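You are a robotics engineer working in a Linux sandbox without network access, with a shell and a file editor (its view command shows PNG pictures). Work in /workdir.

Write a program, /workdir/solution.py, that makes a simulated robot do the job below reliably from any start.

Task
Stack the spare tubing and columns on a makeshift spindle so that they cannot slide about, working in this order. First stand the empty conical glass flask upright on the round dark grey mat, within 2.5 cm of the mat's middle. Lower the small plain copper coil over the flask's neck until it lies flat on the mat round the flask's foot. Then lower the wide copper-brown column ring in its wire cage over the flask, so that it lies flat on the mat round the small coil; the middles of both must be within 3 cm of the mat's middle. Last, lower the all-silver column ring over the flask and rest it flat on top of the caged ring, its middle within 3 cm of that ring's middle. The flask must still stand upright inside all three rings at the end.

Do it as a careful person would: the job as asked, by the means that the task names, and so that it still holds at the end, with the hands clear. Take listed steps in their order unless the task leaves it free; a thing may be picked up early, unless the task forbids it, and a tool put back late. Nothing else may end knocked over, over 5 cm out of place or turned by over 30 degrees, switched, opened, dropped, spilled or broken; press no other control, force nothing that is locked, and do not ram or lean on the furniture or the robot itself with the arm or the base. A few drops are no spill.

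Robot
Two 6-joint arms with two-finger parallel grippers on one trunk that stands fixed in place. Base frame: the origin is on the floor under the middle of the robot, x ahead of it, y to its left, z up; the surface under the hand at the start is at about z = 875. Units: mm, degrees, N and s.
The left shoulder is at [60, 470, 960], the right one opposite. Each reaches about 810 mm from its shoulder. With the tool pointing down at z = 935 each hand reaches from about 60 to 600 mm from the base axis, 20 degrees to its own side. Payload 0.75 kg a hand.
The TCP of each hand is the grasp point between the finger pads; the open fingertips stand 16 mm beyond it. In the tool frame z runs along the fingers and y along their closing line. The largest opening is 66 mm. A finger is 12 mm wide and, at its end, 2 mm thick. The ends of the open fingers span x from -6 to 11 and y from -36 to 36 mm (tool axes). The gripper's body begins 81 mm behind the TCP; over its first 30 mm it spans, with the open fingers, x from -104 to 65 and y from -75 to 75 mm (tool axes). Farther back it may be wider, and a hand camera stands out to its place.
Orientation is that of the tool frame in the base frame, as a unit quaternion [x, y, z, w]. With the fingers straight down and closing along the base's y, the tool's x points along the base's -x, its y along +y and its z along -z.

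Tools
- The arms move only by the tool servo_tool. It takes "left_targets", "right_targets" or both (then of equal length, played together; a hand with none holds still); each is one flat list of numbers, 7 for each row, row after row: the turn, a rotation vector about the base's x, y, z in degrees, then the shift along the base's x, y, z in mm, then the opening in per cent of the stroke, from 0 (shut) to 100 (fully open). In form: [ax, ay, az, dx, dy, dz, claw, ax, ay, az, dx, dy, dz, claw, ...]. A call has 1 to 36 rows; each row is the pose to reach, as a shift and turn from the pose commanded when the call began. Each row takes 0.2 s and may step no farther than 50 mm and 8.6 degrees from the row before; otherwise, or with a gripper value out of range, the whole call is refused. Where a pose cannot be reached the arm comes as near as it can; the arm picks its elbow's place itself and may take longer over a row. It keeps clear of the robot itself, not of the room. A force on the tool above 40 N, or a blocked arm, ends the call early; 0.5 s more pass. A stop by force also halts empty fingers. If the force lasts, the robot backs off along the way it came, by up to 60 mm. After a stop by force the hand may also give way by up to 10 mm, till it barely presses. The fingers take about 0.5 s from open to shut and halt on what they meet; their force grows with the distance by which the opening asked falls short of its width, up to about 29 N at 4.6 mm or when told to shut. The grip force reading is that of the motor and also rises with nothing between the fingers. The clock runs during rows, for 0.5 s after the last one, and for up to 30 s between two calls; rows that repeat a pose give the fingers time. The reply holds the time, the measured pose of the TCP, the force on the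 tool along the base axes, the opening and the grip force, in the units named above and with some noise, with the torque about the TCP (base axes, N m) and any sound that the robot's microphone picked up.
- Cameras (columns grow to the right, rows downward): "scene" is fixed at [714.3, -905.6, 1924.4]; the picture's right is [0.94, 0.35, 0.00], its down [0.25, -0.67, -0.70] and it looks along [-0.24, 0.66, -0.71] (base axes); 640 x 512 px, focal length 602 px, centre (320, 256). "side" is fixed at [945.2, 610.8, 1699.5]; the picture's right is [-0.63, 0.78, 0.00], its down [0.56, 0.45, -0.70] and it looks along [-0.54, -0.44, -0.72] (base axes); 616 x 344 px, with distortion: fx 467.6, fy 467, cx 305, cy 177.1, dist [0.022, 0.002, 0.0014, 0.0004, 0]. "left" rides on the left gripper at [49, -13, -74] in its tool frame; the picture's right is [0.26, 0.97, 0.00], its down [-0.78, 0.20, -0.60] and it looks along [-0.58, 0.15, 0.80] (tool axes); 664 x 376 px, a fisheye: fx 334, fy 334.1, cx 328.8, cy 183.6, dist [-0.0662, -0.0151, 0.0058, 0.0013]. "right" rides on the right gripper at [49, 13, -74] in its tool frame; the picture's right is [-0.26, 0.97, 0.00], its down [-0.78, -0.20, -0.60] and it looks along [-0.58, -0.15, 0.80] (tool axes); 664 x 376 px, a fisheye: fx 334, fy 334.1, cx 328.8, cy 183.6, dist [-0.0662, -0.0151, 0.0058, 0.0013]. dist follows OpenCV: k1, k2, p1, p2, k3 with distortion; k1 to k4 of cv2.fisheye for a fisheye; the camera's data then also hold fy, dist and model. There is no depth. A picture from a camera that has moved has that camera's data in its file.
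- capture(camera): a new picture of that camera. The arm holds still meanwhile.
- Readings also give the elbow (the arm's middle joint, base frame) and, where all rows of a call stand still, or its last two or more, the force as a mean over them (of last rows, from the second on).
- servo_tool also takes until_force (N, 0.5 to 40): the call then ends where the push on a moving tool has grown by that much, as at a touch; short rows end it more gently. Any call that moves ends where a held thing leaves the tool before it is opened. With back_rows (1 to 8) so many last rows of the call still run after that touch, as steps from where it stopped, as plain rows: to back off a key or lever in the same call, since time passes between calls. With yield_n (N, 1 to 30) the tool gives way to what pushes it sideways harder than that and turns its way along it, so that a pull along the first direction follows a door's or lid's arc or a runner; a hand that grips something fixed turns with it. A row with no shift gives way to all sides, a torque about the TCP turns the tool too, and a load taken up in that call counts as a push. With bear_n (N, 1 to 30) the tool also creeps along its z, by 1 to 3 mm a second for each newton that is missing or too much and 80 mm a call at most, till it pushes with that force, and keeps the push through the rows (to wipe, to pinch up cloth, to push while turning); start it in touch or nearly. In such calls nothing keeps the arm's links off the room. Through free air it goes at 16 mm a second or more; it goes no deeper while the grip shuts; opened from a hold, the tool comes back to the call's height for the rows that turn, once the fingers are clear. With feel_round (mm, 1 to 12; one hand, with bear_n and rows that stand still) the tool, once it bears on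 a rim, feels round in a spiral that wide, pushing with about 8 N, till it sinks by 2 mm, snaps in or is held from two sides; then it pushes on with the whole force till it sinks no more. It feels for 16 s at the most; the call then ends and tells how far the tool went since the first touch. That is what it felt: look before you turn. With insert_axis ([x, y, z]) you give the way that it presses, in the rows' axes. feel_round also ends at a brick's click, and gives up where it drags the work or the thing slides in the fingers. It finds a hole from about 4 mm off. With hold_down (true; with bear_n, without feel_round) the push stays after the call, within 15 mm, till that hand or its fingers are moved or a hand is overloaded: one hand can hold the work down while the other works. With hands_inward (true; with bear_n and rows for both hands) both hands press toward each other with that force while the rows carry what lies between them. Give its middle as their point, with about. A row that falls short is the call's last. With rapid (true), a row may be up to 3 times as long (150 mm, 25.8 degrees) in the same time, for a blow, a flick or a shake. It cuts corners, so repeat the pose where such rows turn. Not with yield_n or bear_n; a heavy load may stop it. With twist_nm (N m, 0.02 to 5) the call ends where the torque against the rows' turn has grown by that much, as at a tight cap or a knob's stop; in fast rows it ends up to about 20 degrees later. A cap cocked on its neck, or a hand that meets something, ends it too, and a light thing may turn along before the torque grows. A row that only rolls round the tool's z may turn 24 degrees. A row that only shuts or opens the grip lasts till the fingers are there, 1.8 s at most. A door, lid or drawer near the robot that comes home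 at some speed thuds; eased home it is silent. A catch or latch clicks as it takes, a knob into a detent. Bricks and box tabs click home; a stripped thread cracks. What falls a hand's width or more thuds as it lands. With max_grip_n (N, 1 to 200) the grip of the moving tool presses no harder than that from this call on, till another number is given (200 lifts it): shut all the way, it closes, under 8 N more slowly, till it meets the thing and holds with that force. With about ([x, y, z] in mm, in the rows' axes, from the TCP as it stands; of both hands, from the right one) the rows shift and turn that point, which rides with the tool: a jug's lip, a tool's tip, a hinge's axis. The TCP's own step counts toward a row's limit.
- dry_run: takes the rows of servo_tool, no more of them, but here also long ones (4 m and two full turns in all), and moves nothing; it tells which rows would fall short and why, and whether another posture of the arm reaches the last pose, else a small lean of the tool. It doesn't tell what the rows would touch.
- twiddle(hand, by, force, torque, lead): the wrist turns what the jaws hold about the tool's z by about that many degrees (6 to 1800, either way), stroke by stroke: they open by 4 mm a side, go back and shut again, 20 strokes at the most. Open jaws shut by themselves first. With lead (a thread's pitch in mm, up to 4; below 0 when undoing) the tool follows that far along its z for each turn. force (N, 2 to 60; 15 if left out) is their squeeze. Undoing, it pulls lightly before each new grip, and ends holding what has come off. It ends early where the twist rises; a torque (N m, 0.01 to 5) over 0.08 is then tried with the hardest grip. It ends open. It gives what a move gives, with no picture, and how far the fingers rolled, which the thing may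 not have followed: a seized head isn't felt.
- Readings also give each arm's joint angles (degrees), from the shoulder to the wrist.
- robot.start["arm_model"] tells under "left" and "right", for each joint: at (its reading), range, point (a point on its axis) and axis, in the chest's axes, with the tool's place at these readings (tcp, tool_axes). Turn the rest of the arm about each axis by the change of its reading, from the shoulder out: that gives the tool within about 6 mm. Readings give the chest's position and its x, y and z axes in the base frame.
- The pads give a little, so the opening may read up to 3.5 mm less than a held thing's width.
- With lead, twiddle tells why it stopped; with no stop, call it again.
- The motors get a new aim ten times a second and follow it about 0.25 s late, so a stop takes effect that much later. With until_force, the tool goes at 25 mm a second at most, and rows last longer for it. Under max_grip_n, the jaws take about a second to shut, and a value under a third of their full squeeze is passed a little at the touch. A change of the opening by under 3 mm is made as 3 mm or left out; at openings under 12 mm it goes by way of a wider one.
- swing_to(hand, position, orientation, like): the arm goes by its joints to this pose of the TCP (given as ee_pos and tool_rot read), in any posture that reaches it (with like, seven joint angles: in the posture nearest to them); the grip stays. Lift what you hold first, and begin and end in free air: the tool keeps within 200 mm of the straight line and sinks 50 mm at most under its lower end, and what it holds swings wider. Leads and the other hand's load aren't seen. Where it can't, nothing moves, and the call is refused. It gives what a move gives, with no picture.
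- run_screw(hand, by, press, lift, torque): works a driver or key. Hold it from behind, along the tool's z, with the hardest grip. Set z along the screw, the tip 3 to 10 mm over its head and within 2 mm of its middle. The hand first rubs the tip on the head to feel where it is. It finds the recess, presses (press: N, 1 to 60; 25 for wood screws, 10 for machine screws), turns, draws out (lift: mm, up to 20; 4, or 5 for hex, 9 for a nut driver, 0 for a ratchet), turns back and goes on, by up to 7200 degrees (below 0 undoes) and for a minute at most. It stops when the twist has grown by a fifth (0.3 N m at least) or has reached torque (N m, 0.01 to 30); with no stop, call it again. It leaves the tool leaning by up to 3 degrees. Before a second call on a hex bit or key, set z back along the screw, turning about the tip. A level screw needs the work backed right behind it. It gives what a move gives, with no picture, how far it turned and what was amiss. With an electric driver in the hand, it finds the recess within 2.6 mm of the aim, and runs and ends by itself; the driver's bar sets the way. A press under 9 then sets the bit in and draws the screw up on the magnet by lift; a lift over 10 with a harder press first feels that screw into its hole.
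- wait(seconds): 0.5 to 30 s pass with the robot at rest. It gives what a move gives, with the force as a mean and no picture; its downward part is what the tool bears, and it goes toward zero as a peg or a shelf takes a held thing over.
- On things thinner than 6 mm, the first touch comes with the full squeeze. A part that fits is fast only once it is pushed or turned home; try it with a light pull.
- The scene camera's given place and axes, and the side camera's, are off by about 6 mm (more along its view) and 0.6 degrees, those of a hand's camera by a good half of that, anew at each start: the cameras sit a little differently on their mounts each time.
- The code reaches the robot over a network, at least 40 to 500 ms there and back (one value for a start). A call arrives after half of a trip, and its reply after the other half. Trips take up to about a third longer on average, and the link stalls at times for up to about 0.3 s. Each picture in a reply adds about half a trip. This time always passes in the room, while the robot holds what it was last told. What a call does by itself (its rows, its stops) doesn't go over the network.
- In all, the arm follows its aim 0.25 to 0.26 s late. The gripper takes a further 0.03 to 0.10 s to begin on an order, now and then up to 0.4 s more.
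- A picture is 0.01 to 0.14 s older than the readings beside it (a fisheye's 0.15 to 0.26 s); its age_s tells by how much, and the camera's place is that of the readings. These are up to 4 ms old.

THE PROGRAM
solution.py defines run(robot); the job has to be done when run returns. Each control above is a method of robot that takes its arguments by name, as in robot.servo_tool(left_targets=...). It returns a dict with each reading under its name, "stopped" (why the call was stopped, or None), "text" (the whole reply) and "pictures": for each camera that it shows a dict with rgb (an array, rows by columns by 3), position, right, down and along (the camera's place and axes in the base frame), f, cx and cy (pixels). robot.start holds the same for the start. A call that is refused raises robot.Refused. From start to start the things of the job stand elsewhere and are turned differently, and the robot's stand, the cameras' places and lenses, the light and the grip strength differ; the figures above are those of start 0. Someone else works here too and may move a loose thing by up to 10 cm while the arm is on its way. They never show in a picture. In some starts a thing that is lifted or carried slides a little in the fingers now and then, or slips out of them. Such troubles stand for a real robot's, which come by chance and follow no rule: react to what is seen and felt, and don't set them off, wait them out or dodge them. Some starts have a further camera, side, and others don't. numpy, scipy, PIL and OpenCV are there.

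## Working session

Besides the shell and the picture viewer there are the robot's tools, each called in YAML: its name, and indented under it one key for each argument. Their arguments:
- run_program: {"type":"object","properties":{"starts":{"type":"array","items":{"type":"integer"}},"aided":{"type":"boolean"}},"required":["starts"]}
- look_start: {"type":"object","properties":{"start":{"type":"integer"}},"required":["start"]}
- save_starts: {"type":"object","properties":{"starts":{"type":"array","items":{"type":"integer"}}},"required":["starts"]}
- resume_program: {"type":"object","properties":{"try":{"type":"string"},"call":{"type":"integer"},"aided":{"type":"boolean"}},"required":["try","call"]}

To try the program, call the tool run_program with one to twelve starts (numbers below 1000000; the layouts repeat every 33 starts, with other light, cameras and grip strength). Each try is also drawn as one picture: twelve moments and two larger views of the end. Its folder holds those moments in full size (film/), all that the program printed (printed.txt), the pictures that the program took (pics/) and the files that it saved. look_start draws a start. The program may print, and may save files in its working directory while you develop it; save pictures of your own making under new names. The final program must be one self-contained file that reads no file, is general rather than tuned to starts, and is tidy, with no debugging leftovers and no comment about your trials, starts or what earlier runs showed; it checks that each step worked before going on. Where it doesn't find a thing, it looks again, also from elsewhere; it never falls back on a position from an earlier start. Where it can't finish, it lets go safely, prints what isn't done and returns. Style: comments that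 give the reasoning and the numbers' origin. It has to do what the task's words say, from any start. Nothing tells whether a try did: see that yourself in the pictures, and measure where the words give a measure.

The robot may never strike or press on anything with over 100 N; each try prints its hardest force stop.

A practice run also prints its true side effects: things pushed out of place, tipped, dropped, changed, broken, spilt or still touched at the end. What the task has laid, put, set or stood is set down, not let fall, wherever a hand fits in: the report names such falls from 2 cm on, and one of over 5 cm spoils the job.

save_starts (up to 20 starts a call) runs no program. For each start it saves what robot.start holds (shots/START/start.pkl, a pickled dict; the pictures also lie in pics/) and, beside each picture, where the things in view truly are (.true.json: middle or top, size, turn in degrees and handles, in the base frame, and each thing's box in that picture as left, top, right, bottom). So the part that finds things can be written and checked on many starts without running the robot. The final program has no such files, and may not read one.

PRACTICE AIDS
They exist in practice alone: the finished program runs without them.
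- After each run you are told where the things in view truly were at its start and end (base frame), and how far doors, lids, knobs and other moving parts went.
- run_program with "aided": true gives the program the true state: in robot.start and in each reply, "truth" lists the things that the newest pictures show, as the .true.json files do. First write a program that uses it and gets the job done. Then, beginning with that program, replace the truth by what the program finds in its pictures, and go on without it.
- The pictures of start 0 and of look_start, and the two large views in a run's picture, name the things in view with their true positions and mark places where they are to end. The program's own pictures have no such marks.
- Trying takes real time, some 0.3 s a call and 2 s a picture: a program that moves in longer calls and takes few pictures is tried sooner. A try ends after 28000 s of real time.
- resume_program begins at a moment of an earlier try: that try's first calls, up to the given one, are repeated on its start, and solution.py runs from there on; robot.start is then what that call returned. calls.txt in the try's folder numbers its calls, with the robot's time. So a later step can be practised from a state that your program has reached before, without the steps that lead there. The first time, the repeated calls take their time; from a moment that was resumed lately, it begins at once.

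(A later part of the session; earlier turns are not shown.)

View /workdir/dev/m1.png

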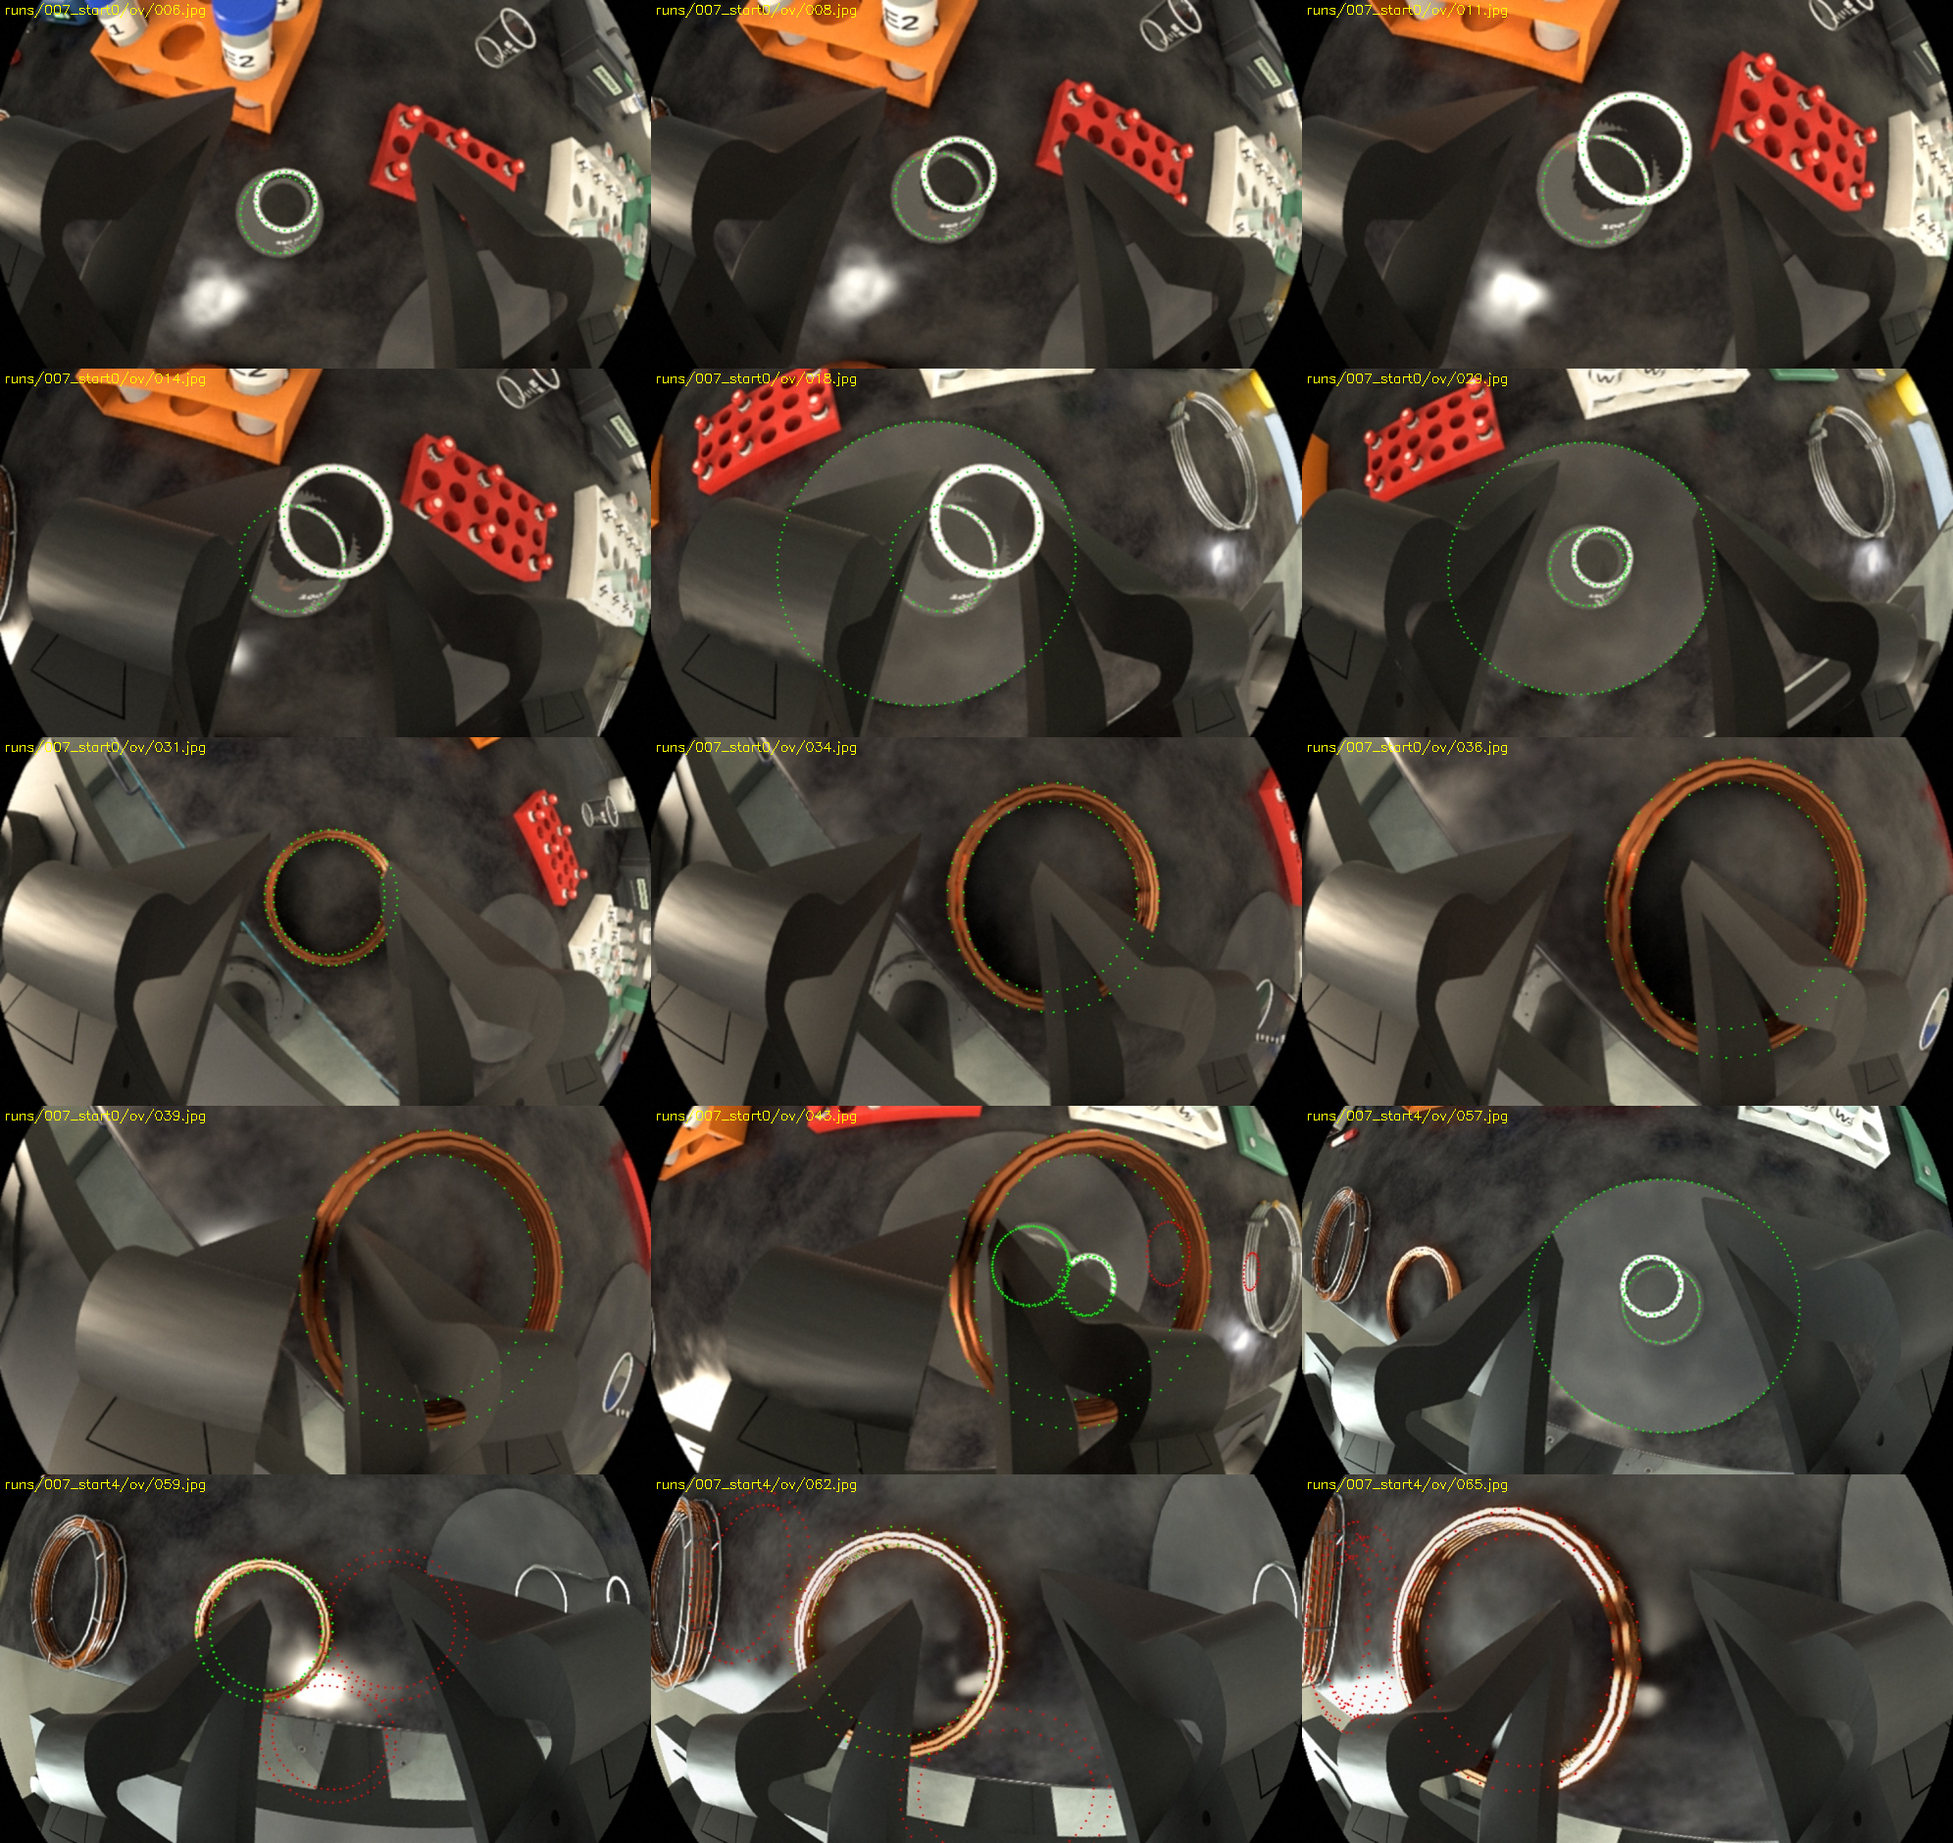

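```bash
cd /workdir && wc -l dev/sol.py && cat dev/sol.py
```

```text
872 dev/sol.py
"""Stand the flask on the mat, then lower the coil, the caged ring and the silver ring over it.

Seeing: each thing is a few circles of known size.  Their outline is drawn into a picture and
moved until it lies on the picture's edges, which gives the thing's place and tilt from one view.
The fixed cameras tell roughly where things are; everything that has to be exact is measured with
the hand's camera, the held thing and its goal in the same picture, so that the errors of the
arm's readings cancel.

Units are mm and degrees, in the base frame.  A thing's place is the middle of its underside.
"""
from dataclasses import dataclass

import cv2
import numpy as np
from scipy.spatial.transform import Rotation

UP = np.array([0.0, 0.0, 1.0])
BENCH = 875.0
BENCH_AREA = np.array([[200.0, -700.0], [680.0, 700.0]])  # all that the hands can reach of it
TRAVEL = BENCH + 160  # TCP height at which the whole hand clears the flask and the racks


@dataclass(frozen=True)
class Kind:
    label: str
    radius: float
    height: float
    wall: float = 0  # radius at which the fingers pinch it (0: across its axis)
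    width: float = 0  # what the opening reads when they do
    grip_height: float = 0  # height of the pinched spot above the underside
    grip_depth: float = 0  # how far beyond the TCP that spot lies between the pads
    lean: float = 0  # the hand leans back by this much, about its closing line
    opening: float = 0  # opening on the way in
    squeeze: float = 200  # N; 200 is the gripper's full force


# The gripper's body begins 97 mm above the fingertips and the flask is 106 mm tall, so an upright
# hand could not take a ring down to the mat.  Leaning by 30 degrees moves the body past the neck,
# points the hand's camera straight down and adds reach.  The caged ring is taken high up so that
# the inner fingertip ends above the coil.
KINDS = {
    "mat": Kind("mat", 110, 3),
    "flask": Kind("flask", 31, 106, 0, 29, 92, 2, 45, 58, 15),
    "coil": Kind("copper coil", 55, 16, 51, 8.5, 12.5, 10, 30, 38),
    "cage": Kind("caged ring", 87, 34, 76, 14.5, 27, 6, 30, 42),
    "silver": Kind("silver ring", 85, 34, 79.5, 8, 24, 4, 30, 38),
}
ORDER = ("flask", "coil", "cage", "silver")
RESTS_AT = {"flask": 3, "coil": 3, "cage": 3, "silver": 37}  # in the stack, above the bench


class Setback(Exception):
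    """A step did not work, but may when it is tried again."""


# ---------------------------------------------------------------------------------- geometry

def unit(v):
    return v / np.linalg.norm(v, axis=-1, keepdims=True)


def turn(vector):
    """Rotation matrix of a rotation vector in degrees."""
    return Rotation.from_rotvec(vector, degrees=True).as_matrix()


def turn_vector(matrix):
    return Rotation.from_matrix(matrix).as_rotvec(degrees=True)


def about_z(angle):
    c, s = np.cos(np.radians(angle)), np.sin(np.radians(angle))
    return np.array([[c, -s, 0], [s, c, 0], [0, 0, 1]])


def about_y(angle):
    c, s = np.cos(np.radians(angle)), np.sin(np.radians(angle))
    return np.array([[c, 0, s], [0, 1, 0], [-s, 0, c]])


def between(a, b):
    """The shortest turn, as a rotation vector, that takes direction a to direction b."""
    axis = np.cross(a, b)
    size = np.linalg.norm(axis)
    return axis / (size + 1e-12) * np.degrees(np.arctan2(size, a @ b))


def apart(a, b):
    """Distance as seen from above."""
    return np.linalg.norm((a - b)[..., :2], axis=-1)


def at_height(place, z):
    return np.array([place[0], place[1], z])


@dataclass
class Pose:
    place: np.ndarray
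    axes: np.ndarray
    match: float = 0.0  # how well the visible part of the outline lies on edges, 0 to about 0.6
    seen: float = 0.0  # share of the outline that is in view

    @property
    def tilt(self):
        return np.linalg.norm(between(self.axes[:, 2], UP))

    @property
    def evidence(self):
        return self.match * self.seen

    def moved(self, place, axes):
        """This pose, given in the frame (place, axes), in that frame's parent."""
        return Pose(place + axes @ self.place, axes @ self.axes, self.match, self.seen)

    def within(self, place, axes):
        return Pose((self.place - place) @ axes, axes.T @ self.axes, self.match, self.seen)


# ------------------------------------------------------------------------------------ seeing

# For each kind of edge: the channel it shows in, the contrast (grey levels) under which it fades
# out, the smoothing along it (pixels), and the number of directions told apart in steps of 22.5
# degrees (16 where it matters which side is the brighter one).
CUES = {
    "wire": ("white", 8, 1.5, 8),
    "copper": ("copper", 8, 2.0, 16),
    "bright": ("white", 12, 2.0, 16),
    "step": ("grey", 2, 3.5, 8),
}
PIXELS_PER_MM = 1.4  # near edges are sought in a shrunk picture, where a wire is about 3 px wide


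class View:
    """A picture with its camera, and maps of where edges of each kind and direction lie."""

    def __init__(self, picture):
        self.origin = np.array(picture["position"], float)
        axes = np.array([picture["right"], picture["down"], picture["along"]], float).T
        self.axes = Rotation.from_matrix(axes).as_matrix()
        self.focal = np.float32([picture["f"], picture.get("fy", picture["f"])])
        self.middle = np.float32([picture["cx"], picture["cy"]])
        self.dist = picture.get("dist")
        self.fisheye = picture.get("model") == "fisheye"
        rgb = np.float32(picture["rgb"])
        self.rows, self.cols = rgb.shape[:2]

        # Bench, robot and floor are grey, so the dull pixels tell the colour cast.
        sample = rgb[::4, ::4].reshape(-1, 3)
        high, low = sample.max(1), sample.min(1)
        dull = sample[(low > 20) & (high < 130) & (high < 1.6 * low)]
        if len(dull) > 100:
            rgb = rgb / np.median(dull / dull.mean(1, keepdims=True), 0)
        red, green, blue = np.moveaxis(rgb, 2, 0)
        self.channels = {"grey": (red + green + blue) / 3,
                         "white": (green + 2 * blue) / 3,  # steel and glass are bright, copper dark
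                         "copper": np.maximum(red - blue, 0)}

        self.visible = np.zeros((self.rows, self.cols), np.float32)
        self.visible[3:-3, 3:-3] = 1
        if self.fisheye:  # black beyond its image circle
            v, u = np.mgrid[:self.rows, :self.cols]
            self.visible[np.hypot(u - self.middle[0], v - self.middle[1]) > 0.985 * self.focal[0]] = 0
        self.maps = {}

    def project(self, points):
        x, y, z = np.moveaxis(np.float32((points - self.origin) @ self.axes), -1, 0)
        if self.fisheye:
            k1, k2, k3, k4 = map(float, self.dist)
            r = np.hypot(x, y) + 1e-6
            angle = np.arctan2(r, z)
            a2 = np.minimum(angle * angle, 2)
            scale = angle * (1 + a2 * (k1 + a2 * (k2 + a2 * (k3 + a2 * k4)))) / r
            x, y = x * scale, y * scale
        else:
            x, y = x / np.maximum(z, 1), y / np.maximum(z, 1)
            if self.dist is not None:
                k1, k2, p1, p2, k3 = map(float, self.dist)
                r2 = np.minimum(x * x + y * y, 2)
                scale = 1 + r2 * (k1 + r2 * (k2 + r2 * k3))
                x, y = (x * scale + 2 * p1 * x * y + p2 * (r2 + 2 * x * x),
                        y * scale + 2 * p2 * x * y + p1 * (r2 + 2 * y * y))
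        return np.stack([x, y], -1) * self.focal + self.middle

    def rotate(self, rotation, pivot):
        self.origin = pivot + rotation @ (self.origin - pivot)
        self.axes = rotation @ self.axes

    def hide(self, corners):
        """Ignore what a convex body with these corners covers."""
        share = np.linspace(0, 1, 6)[:, None, None, None]  # straight edges bend in a fisheye
        points = corners[:, None] * share + corners[None] * (1 - share)
        cv2.fillConvexPoly(self.visible, cv2.convexHull(np.int32(self.project(points.reshape(-1, 3)))), 0)
        self.maps = {}

    def edges(self, cue, level, blur):
        """One map for each direction, in the picture shrunk by sqrt(2) ** level.

        With blur None, an edge reads near 1 whatever its contrast.  Otherwise that map is blurred
        and its local mean taken off, so that mere clutter scores nothing.
        """
        key = (cue, level, blur)
        if key not in self.maps:
            size = tuple(round(n / 2 ** (level / 2)) for n in (self.cols, self.rows))
            visible = np.float32(cv2.resize(self.visible, size, interpolation=cv2.INTER_AREA) > 0.99)
            visible[:2] = visible[-2:] = 0
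            if blur is None:
                image = cv2.resize(self.channels[CUES[cue][0]], size, interpolation=cv2.INTER_AREA)
                maps = [edge_map(image, cue, 22.5 * way) for way in range(CUES[cue][3])]
            else:
                window = (2 * int(3 * blur + 6) + 1,) * 2
                maps = [((cv2.GaussianBlur(m, (0, 0), blur) if blur else m) - cv2.blur(m, window))
                        * float(np.hypot(1, 0.6 * blur)) for m in self.edges(cue, level, None)]
            self.maps[key] = np.array(maps) * visible
        return self.maps[key]


def edge_map(image, cue, direction):
    _, floor, along, _ = CUES[cue]
    c, s = np.cos(np.radians(direction)), np.sin(np.radians(direction))
    v, u = np.mgrid[-5:6, -5:6]

    def stroke(offset):
        kernel = np.exp(-0.5 * (((u * c + v * s - offset) / 0.65) ** 2 + ((v * c - u * s) / along) ** 2))
        return np.float32(kernel / kernel.sum())

    if cue == "wire":  # brighter than both of its sides
        line = cv2.filter2D(image, -1, stroke(0)[1:-1, 1:-1])
        sides = [cv2.warpAffine(line, np.array([[1, 0, d * c], [0, 1, d * s]]), line.shape[::-1],
                                borderMode=cv2.BORDER_REPLICATE) for d in (-2, 2)]
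        strength = line - np.maximum(*sides)
    else:
        strength = cv2.filter2D(image, -1, stroke(1) - stroke(-1))
    strength = np.abs(strength) if cue == "step" else np.maximum(strength, 0)
    return strength / (cv2.dilate(strength, np.ones((5, 5), np.uint8)) + floor)


def hoop(radius, z, count=53, radius_y=None):
    """Points and tangents of a level circle or ellipse."""
    angle = (np.arange(count) + 0.5) * 2 * np.pi / count
    a, b, c, s = radius, radius_y or radius, np.cos(angle), np.sin(angle)
    return np.stack([a * c, b * s, z + 0 * c], 1), unit(np.stack([-a * s, b * c, 0 * c], 1))


def band_edges(cue, radii, heights, tube, eye, weights, count=53):
    """Outer and inner silhouette of a wound band whose corner turns have these radii and heights."""
    corners = np.array([hoop(r, z, count)[0] for r in radii for z in heights])
    tangents = hoop(1, 0, count)[1]
    parts = []
    for side, weight in zip((1, -1), weights):
        outward = unit(np.cross(corners.mean(0) - eye, tangents)) * side
        farthest = np.argmax(np.sum(corners * outward, 2), 0)
        parts.append((cue, corners[farthest, np.arange(count)] + tube * outward, tangents * side, weight))
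    return parts


def outline(name, eye):
    """What shows of a thing from this eye (in the thing's frame): (cue, points, tangents, weight).

    The sizes are the things' own, measured in pictures from known distances.
    """
    def facing(points, tangents):  # +1 where the eye looks square at a wall's outside, -1 its inside
        return np.sum(unit(eye - points) * np.cross(tangents, UP), 1)

    if name == "mat":  # slightly oval
        return [("step", *hoop(100.7, 2, 120, 109.7), 1)]
    if name == "flask":  # of the glass only the foot's rim and the lip stand out
        return [("wire", *hoop(28.9, 1.3, 40), 1), ("wire", *hoop(12.75, 103.6, 28), 1)]
    if name == "coil":
        return band_edges("copper", (49.65, 52.95), (1.6, 13.4), 1.6, eye, (1, 0.6))
    if name == "cage":  # two wire hoops on top, two below where the winding does not hide them
        parts = band_edges("copper", (74, 82.5), (4, 30), 0, eye, (0.5, 0.5), 31)
        for radius, side in ((71.4, -1), (85, 1)):
            points, tangents = hoop(radius, 1.2)
            shows = side * facing(points, tangents) > 0.15
            parts += [("wire", *hoop(radius, 33.3), 1), ("wire", points[shows], tangents[shows], 0.6)]
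        return parts
    heights = 5 + 6.15 * np.arange(4)  # the silver ring's turns, told apart only from near and aside
    parts = band_edges("bright", (79.7,), heights, 1.4, eye, (1, 1))
    for z in heights:
        points, tangents = hoop(79.7, z)
        shows = np.abs(facing(points, tangents)) > np.maximum(0.5, np.linalg.norm(eye - points, axis=1) / 500)
        parts.append(("wire", points[shows], tangents[shows], 0.5))
    return parts


class Probes:
    """A thing's outline as sample points in one view, good for poses near the given one."""

    def __init__(self, view, name, place, axes):
        self.view, self.groups = view, []
        points, weights, normals = [], [], []
        for cue, part, tangents, weight in outline(name, (view.origin - place) @ axes):
            world, along = place + part @ axes.T, tangents @ axes.T
            normal = unit(view.project(world + along) - view.project(world - along))[:, ::-1] * [1, -1]
            way = np.round(np.arctan2(normal[:, 1], normal[:, 0]) * 8 / np.pi).astype(int) % CUES[cue][3]
            scale = view.focal[0] / np.linalg.norm(world - view.origin, axis=1) / PIXELS_PER_MM
            levels = np.clip(np.round(2 * np.log2(scale)), 0, 4).astype(int)
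            self.groups += [(cue, level, len(weights) + np.flatnonzero(levels == level), way[levels == level])
                            for level in set(levels.tolist())]
            points.append(part)
            normals.append(normal * 2 ** (levels[:, None] / 2))
            weights += [weight] * len(part)
        self.points, self.normals = np.vstack(points), np.float32(np.vstack(normals))
        self.weights = np.float32(weights) / np.float32(sum(weights))

    def pixels(self, places, axes):
        return self.view.project(places[..., None, :] + self.points @ np.swapaxes(axes, -1, -2))

    def read(self, pixels, blur):
        values = np.empty(pixels.shape[:2], np.float32)
        for cue, level, index, way in self.groups:
            maps = self.view.edges(cue, level, blur)
            _, rows, cols = maps.shape
            u = (pixels[:, index, 0] + 0.5) * (cols / self.view.cols) - 0.5
            v = np.clip((pixels[:, index, 1] + 0.5) * (rows / self.view.rows) - 0.5, 0, rows - 1)
            values[:, index] = cv2.remap(maps.reshape(-1, cols), u, v + np.float32(way * rows), cv2.INTER_LINEAR)
        return values

    def score(self, places, axes, blur):
        return self.read(self.pixels(places, axes), blur) @ self.weights

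    def seen(self, place, axes):
        visible = cv2.remap(self.view.visible, self.pixels(place, axes)[None], None, cv2.INTER_NEAREST)
        return float(visible[0] @ self.weights)


def doubt(lever, tip, swing=0.0, shift=1.0, slide=0.0, spin=0.0):
< truncated lines 331-570 >
...R_LIP = BENCH + 3 + 106 + 15  # a ring's underside on its way over the flask


def found(pose):
    return pose.match > GOOD_MATCH and pose.seen > 0.2


class Job:
    def __init__(self, robot):
        self.robot = robot
        self.arms = [Arm(robot, "left"), Arm(robot, "right")]
        self.things = {}  # name: where it was last seen
        self.done = []
        self.held = None  # (arm, name, pose in the tool frame)

    # ------------------------------------------------------------------------------ finding

    def survey(self, names):
        """Find things roughly with the fixed cameras."""
        views = [View(self.robot.capture(camera=camera)["pictures"][camera])
                 for camera in ("scene", "side") if camera in self.robot.start["pictures"]]
        for name in names:
            self.things.pop(name, None)
            spread = doubt(UP, 0, shift=1, slide=4, spin=10 * (name == "mat"))
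            hits = [fit(view, name, guess, spread, 100)
                    for view in views for guess in search(view, name, BENCH_AREA, BENCH, 4)]
            hits = [hit for hit in hits if self.could_be(name, hit)]
            if hits:  # a place that both cameras agree on, within their errors, counts twice
                best = max(hits, key=lambda a: a.evidence + max(
                    (b.evidence for b in hits if b is not a and apart(a.place, b.place) < 40), default=0) / 2)
                if best.evidence > 0.12:
                    self.things[name] = best

    def could_be(self, name, pose):
        """The cage's wires look somewhat like the silver ring, so that one is not sought there."""
        return name != "silver" or "cage" not in self.things or apart(pose.place, self.things["cage"].place) > 40

    def refind(self, view, name, guess, tip=2.5, slide=6.0, shift=4.0):
        """Fit a thing that should lie flat near a guess; `tip` is the doubt in the camera's aim."""
        spread = doubt(guess.place - view.origin, tip, shift=shift, slide=slide, spin=12 * (name == "mat"))
        return fit(view, name, guess, spread)

    def find_near(self, view, name, guess, within=130):
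        """The same, where the thing may have been pushed aside since."""
        pose = self.refind(view, name, guess, slide=10)
        if pose.match < 1.5 * GOOD_MATCH or pose.seen < 0.35:
            area = guess.place[:2] + np.array([[-within], [within]])
            others = [self.refind(view, name, hit) for hit in search(view, name, area, guess.place[2], 3)]
            pose = max([pose] + [p for p in others if self.could_be(name, p)], key=lambda p: p.evidence)
        return pose

    # ----------------------------------------------------------------------------- planning

    def plan(self, arm, name, hold, place, top, limit=FULL_STRETCH):
        """(cost, azimuth) of the best way to hold a thing from a place up to underside height `top`."""
        roll = arm.joints(arm.place, arm.axes)[5]
        others = [(pose.place, KINDS[other]) for other, pose in self.things.items()
                  if other not in (name, "mat") and apart(pose.place, place) > 30]
        options = []
        for azimuth in range(0, 360, 5):
            low, axes = hand_pose(hold, place, azimuth)
            cost = arm.strain(low, axes, limit) + arm.strain(low + (top - place[2]) * UP, axes, limit)
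            cost += abs(arm.joints(low, axes)[5] - roll) / 200
            points = low + HAND @ axes.T
            for middle, kind in others:
                beside = kind.radius + 30 - apart(points, middle)
                above = middle[2] + kind.height + 25 - points[:, 2]
                cost += (max(np.minimum(beside, above).max(), 0) / 10) ** 2
            # Racks and the press stand behind the things, so the hand keeps to the robot's side.
            cost += (max(points[:, 0].max() - place[0] - 30, 0) / 30) ** 2
            options.append((cost, azimuth))
        return min(options)

    def cost(self, arm, name, place, top=None):
        top = place[2] + 60 if top is None else top
        return self.plan(arm, name, arm.usual_hold(name), place, top, FULL_STRETCH - 15)[0]

    def stack_cost(self, arm, name):
        place = at_height(self.things["mat"].place, BENCH + RESTS_AT[name])
        return self.cost(arm, name, place, None if name == "flask" else OVER_LIP)

    def relay_place(self, name, giver, taker):
        """A free spot beside the mat that both arms reach, on the way that the thing has to go."""
        mat, start, radius = self.things["mat"].place, self.things[name].place, KINDS[name].radius
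        # The bench is known to be there, and clear of clutter, as far as the things themselves reach.
        near = min(pose.place[0] - KINDS[n].radius for n, pose in self.things.items())
        far = mat[0] + KINDS["mat"].radius
        options = []
        for distance in np.array([100, 120, 140]) + radius:
            for angle in range(-50, 51, 10):
                place = at_height(mat + distance * about_z(angle) @ unit(at_height(start - mat, 0)), BENCH)
                if near < place[0] - radius and place[0] + radius < far and all(
                        apart(pose.place, place) > KINDS[n].radius + radius + 20
                        for n, pose in self.things.items() if n not in (name, "mat")):
                    options.append((self.cost(giver, name, place) + self.cost(taker, name, place), *place))
        if not options or not np.isfinite(min(options)[0]):
            raise Setback(f"there is no free spot where the hands could pass the {KINDS[name].label} on")
        return np.array(min(options)[1:])

    # ------------------------------------------------------------------------------- moving

    def park(self, arm):
        """Fold an arm in front of its shoulder, out of the other's way and the cameras' view."""
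        place = arm.shoulder + [260, 0, 140]
        if np.linalg.norm(arm.place - place) > 60:
            arm.rise(TRAVEL)
            arm.move(place, about_z(-60 * arm.sign) @ FINGERS_DOWN, step=35)

    def pick(self, arm, name):
        kind, hold = KINDS[name], arm.usual_hold(name)
        pose = self.things[name]
        arm.rise(TRAVEL)
        arm.opening = kind.opening
        for _ in range(4):
            cost, azimuth = self.plan(arm, name, hold, pose.place, pose.place[2] + 60)
            if not np.isfinite(cost):
                raise Setback(f"the {kind.label} is out of the {arm.side} hand's reach")
            target, axes = hand_pose(hold, pose.place, azimuth)
            arm.move(self.within_reach(arm, at_height(target, TRAVEL), axes), axes, step=35)
            aimed = pose.place
            pose = self.sight(arm, name, pose)
            if apart(pose.place, aimed) > 40:
                continue
            # Look again just above it and once more with the fingers round it: it may have been moved.
            for height in (45, 0):
                aimed = pose.place
                target, axes = hand_pose(hold, aimed + height * UP, azimuth)
                arm.settle(target, axes, step=25 if height else 12)
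                pose = self.sight(arm, name, pose)
                if apart(pose.place, aimed) > 12:
                    arm.rise(TRAVEL)
                    break
            else:
                break
        else:
            raise Setback(f"the {kind.label} is not where it was seen a moment before")
        target, axes = hand_pose(hold, pose.place, azimuth)
        if np.linalg.norm(target - arm.place) > 3:
            arm.settle(target, axes)
        self.held = (arm, name, pose.within(arm.place, arm.axes))
        arm.grip(0, kind.squeeze)
        arm.move(arm.place + 25 * UP, step=10)
        self.check_hold(arm.look())

    @staticmethod
    def within_reach(arm, place, axes):
        """This place, drawn toward the shoulder as far as the arm needs."""
        while arm.stretch(place, axes) > FULL_STRETCH - 8 and apart(place, arm.shoulder) > 100:
            place = place + 5 * unit(at_height(arm.shoulder - place, 0))
        return place

    def sight(self, arm, name, guess):
        """Measure a thing that lies below the hand."""
        view = arm.look()
        pose = self.find_near(view, name, guess)
        if not found(pose):
            self.things.pop(name, None)
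            raise Setback(f"the {KINDS[name].label} is not under the hand")
        self.things[name] = arm.level_by(view, pose)
        return self.things[name]

    def check_hold(self, view):
        """Measure how the held thing sits in the fingers now, and blank it out of the view."""
        arm, name, hold = self.held
        kind = KINDS[name]
        guess = hold.moved(arm.place, arm.axes)
        pose = fit(view, name, guess, doubt(guess.place - arm.place, 4, swing=6, shift=3))
        if arm.width < kind.width - 5 or not found(pose):
            self.held = None
            self.things.pop(name, None)
            raise Setback(f"the {kind.label} is not in the fingers")
        self.held = (arm, name, pose.within(arm.place, arm.axes))
        if kind.wall:
            wall = np.array([hoop(kind.wall + r, z, 24)[0] for r in (-7, 10) for z in (0, kind.height + 1)])
            for i in range(24):
                view.hide(pose.place + wall[:, [i - 1, i]].reshape(-1, 3) @ pose.axes.T)
        return pose

    def carry(self, place, azimuth, step=25):
        """Take the held thing straight to a place, level."""
        arm, _, hold = self.held
        arm.settle(*hand_pose(hold, place, azimuth), step, hold.place)

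    def set_down(self, place, azimuth):
        """Lower the held thing from just above a place until it is borne, and let go."""
        arm, name, hold = self.held
        self.carry(place + 8 * UP, azimuth, step=10)
        target, axes = hand_pose(hold, place, azimuth)
        free = None
        for _ in range(7):
            z = arm.place[2]
            arm.move(at_height(target, z - 4), axes)
            # Friction shows in the force, but alike from one step down to the next.
            if free is not None and (z - arm.place[2] < 1.2 or arm.push > free + 5):
                break
            free = arm.push if free is None else free
        self.things[name] = hold.moved(arm.place, arm.axes)
        arm.grip(arm.width + (20 if name == "flask" else 10), KINDS[name].squeeze)
        self.held = None
        arm.move(arm.place + 45 * UP, step=12)
        arm.move(self.within_reach(arm, at_height(arm.place, TRAVEL + RESTS_AT[name]), arm.axes))

    def relay(self, place):
        arm, name, hold = self.held
        azimuth = self.plan(arm, name, hold, place, place[2] + 60)[1]
        arm.move(arm.place + 25 * UP)
        self.carry(place + 45 * UP, azimuth)
        self.check_hold(arm.look())
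        self.set_down(place, azimuth)

    def aim(self, name):
        """Measure the held thing and the place where it belongs, in one picture."""
        arm = self.held[0]
        view = arm.look()
        self.check_hold(view)
        anchor = "mat" if name == "flask" else "flask"
        pose = self.find_near(view, anchor, self.things[anchor])
        if not found(pose):
            raise Setback(f"the {KINDS[anchor].label} is not under the hand")
        self.things[anchor] = pose = arm.level_by(view, pose)
        if name == "flask":
            return pose.place + 3 * UP
        if name == "coil":
            # The coil has 16 mm of play round the foot; half of it goes to the finger inside.
            return pose.place + 8 * unit(at_height(arm.place - pose.place, 0))
        below = ORDER[ORDER.index(name) - 1]
        ring = self.refind(view, below, Pose(pose.place, np.eye(3)), tip=0.7, slide=7, shift=1.5)
        if not found(ring):
            raise Setback(f"the {KINDS[below].label} is not round the flask")
        self.things[below] = ring
        return at_height(ring.place, pose.place[2] + RESTS_AT[name] - 3)

    def stack(self):
        arm, name, hold = self.held
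        place = at_height(self.things["mat" if name == "flask" else "flask"].place, BENCH + RESTS_AT[name])
        top = BENCH + 40 if name == "flask" else OVER_LIP
        cost, azimuth = self.plan(arm, name, hold, place, top)
        if not np.isfinite(cost):
            raise Setback(f"the mat is out of the {arm.side} hand's reach")
        now = hold.moved(arm.place, arm.axes).place
        arm.move(self.within_reach(arm, arm.place + (top - now[2]) * UP, arm.axes))
        self.carry(at_height(place, top), azimuth)
        for _ in range(4):
            aimed, place = place, self.aim(name)
            self.carry(at_height(place, top), azimuth)
            if apart(place, aimed) < 12:
                break
        if name != "flask":  # once more with the ring round the neck, where there is still much room
            self.carry(at_height(place, BENCH + 60), azimuth, step=15)
            place = self.aim(name)
            self.carry(at_height(place, BENCH + 60), azimuth)
        self.set_down(place, azimuth)

    def inspect(self, arm, name):
        """Check from above that the thing lies as the task asks."""
        view = arm.look()
        flask = self.refind(view, "flask", self.things["flask"], tip=2)
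        self.things["flask"] = flask = arm.level_by(view, flask)
        for other in ("mat",) + ORDER[1:ORDER.index(name) + 1]:
            rest = RESTS_AT.get(other, 0) - 3
            guess = Pose(flask.place + rest * UP, self.things[other].axes if other == "mat" else np.eye(3))
            self.things[other] = self.refind(view, other, guess, tip=1, slide=8, shift=2)

    def bring(self, name):
        missing = [n for n in ("mat", name) if n not in self.things]
        if missing:
            for arm in self.arms:
                self.park(arm)
            self.survey(missing)
        for n in missing:
            if n not in self.things:
                raise Setback(f"the {KINDS[n].label} is nowhere to be seen")
        place = self.things[name].place
        fetch = [self.cost(arm, name, place) for arm in self.arms]
        put = [self.stack_cost(arm, name) for arm in self.arms]
        giver = taker = self.arms[int(np.argmin(np.add(fetch, put)))]
        if not np.isfinite(np.add(fetch, put).min()):
            giver, taker = self.arms[int(np.argmin(fetch))], self.arms[int(np.argmin(put))]
        for arm in self.arms:
            if arm is not giver:
                self.park(arm)
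        if giver is not taker:
            spot = self.relay_place(name, giver, taker)
            self.pick(giver, name)
            self.relay(spot)
            self.park(giver)
        self.pick(taker, name)
        self.stack()
        self.inspect(taker, name)
        self.done.append(name)


def run(robot):
    job = Job(robot)
    for arm in reversed(job.arms):
        job.park(arm)
    job.survey(("mat",) + ORDER)
    for name in ORDER:
        try:
            job.bring(name)
        except Setback as why:
            print(why)
            return
    for arm in job.arms:
        job.park(arm)
```

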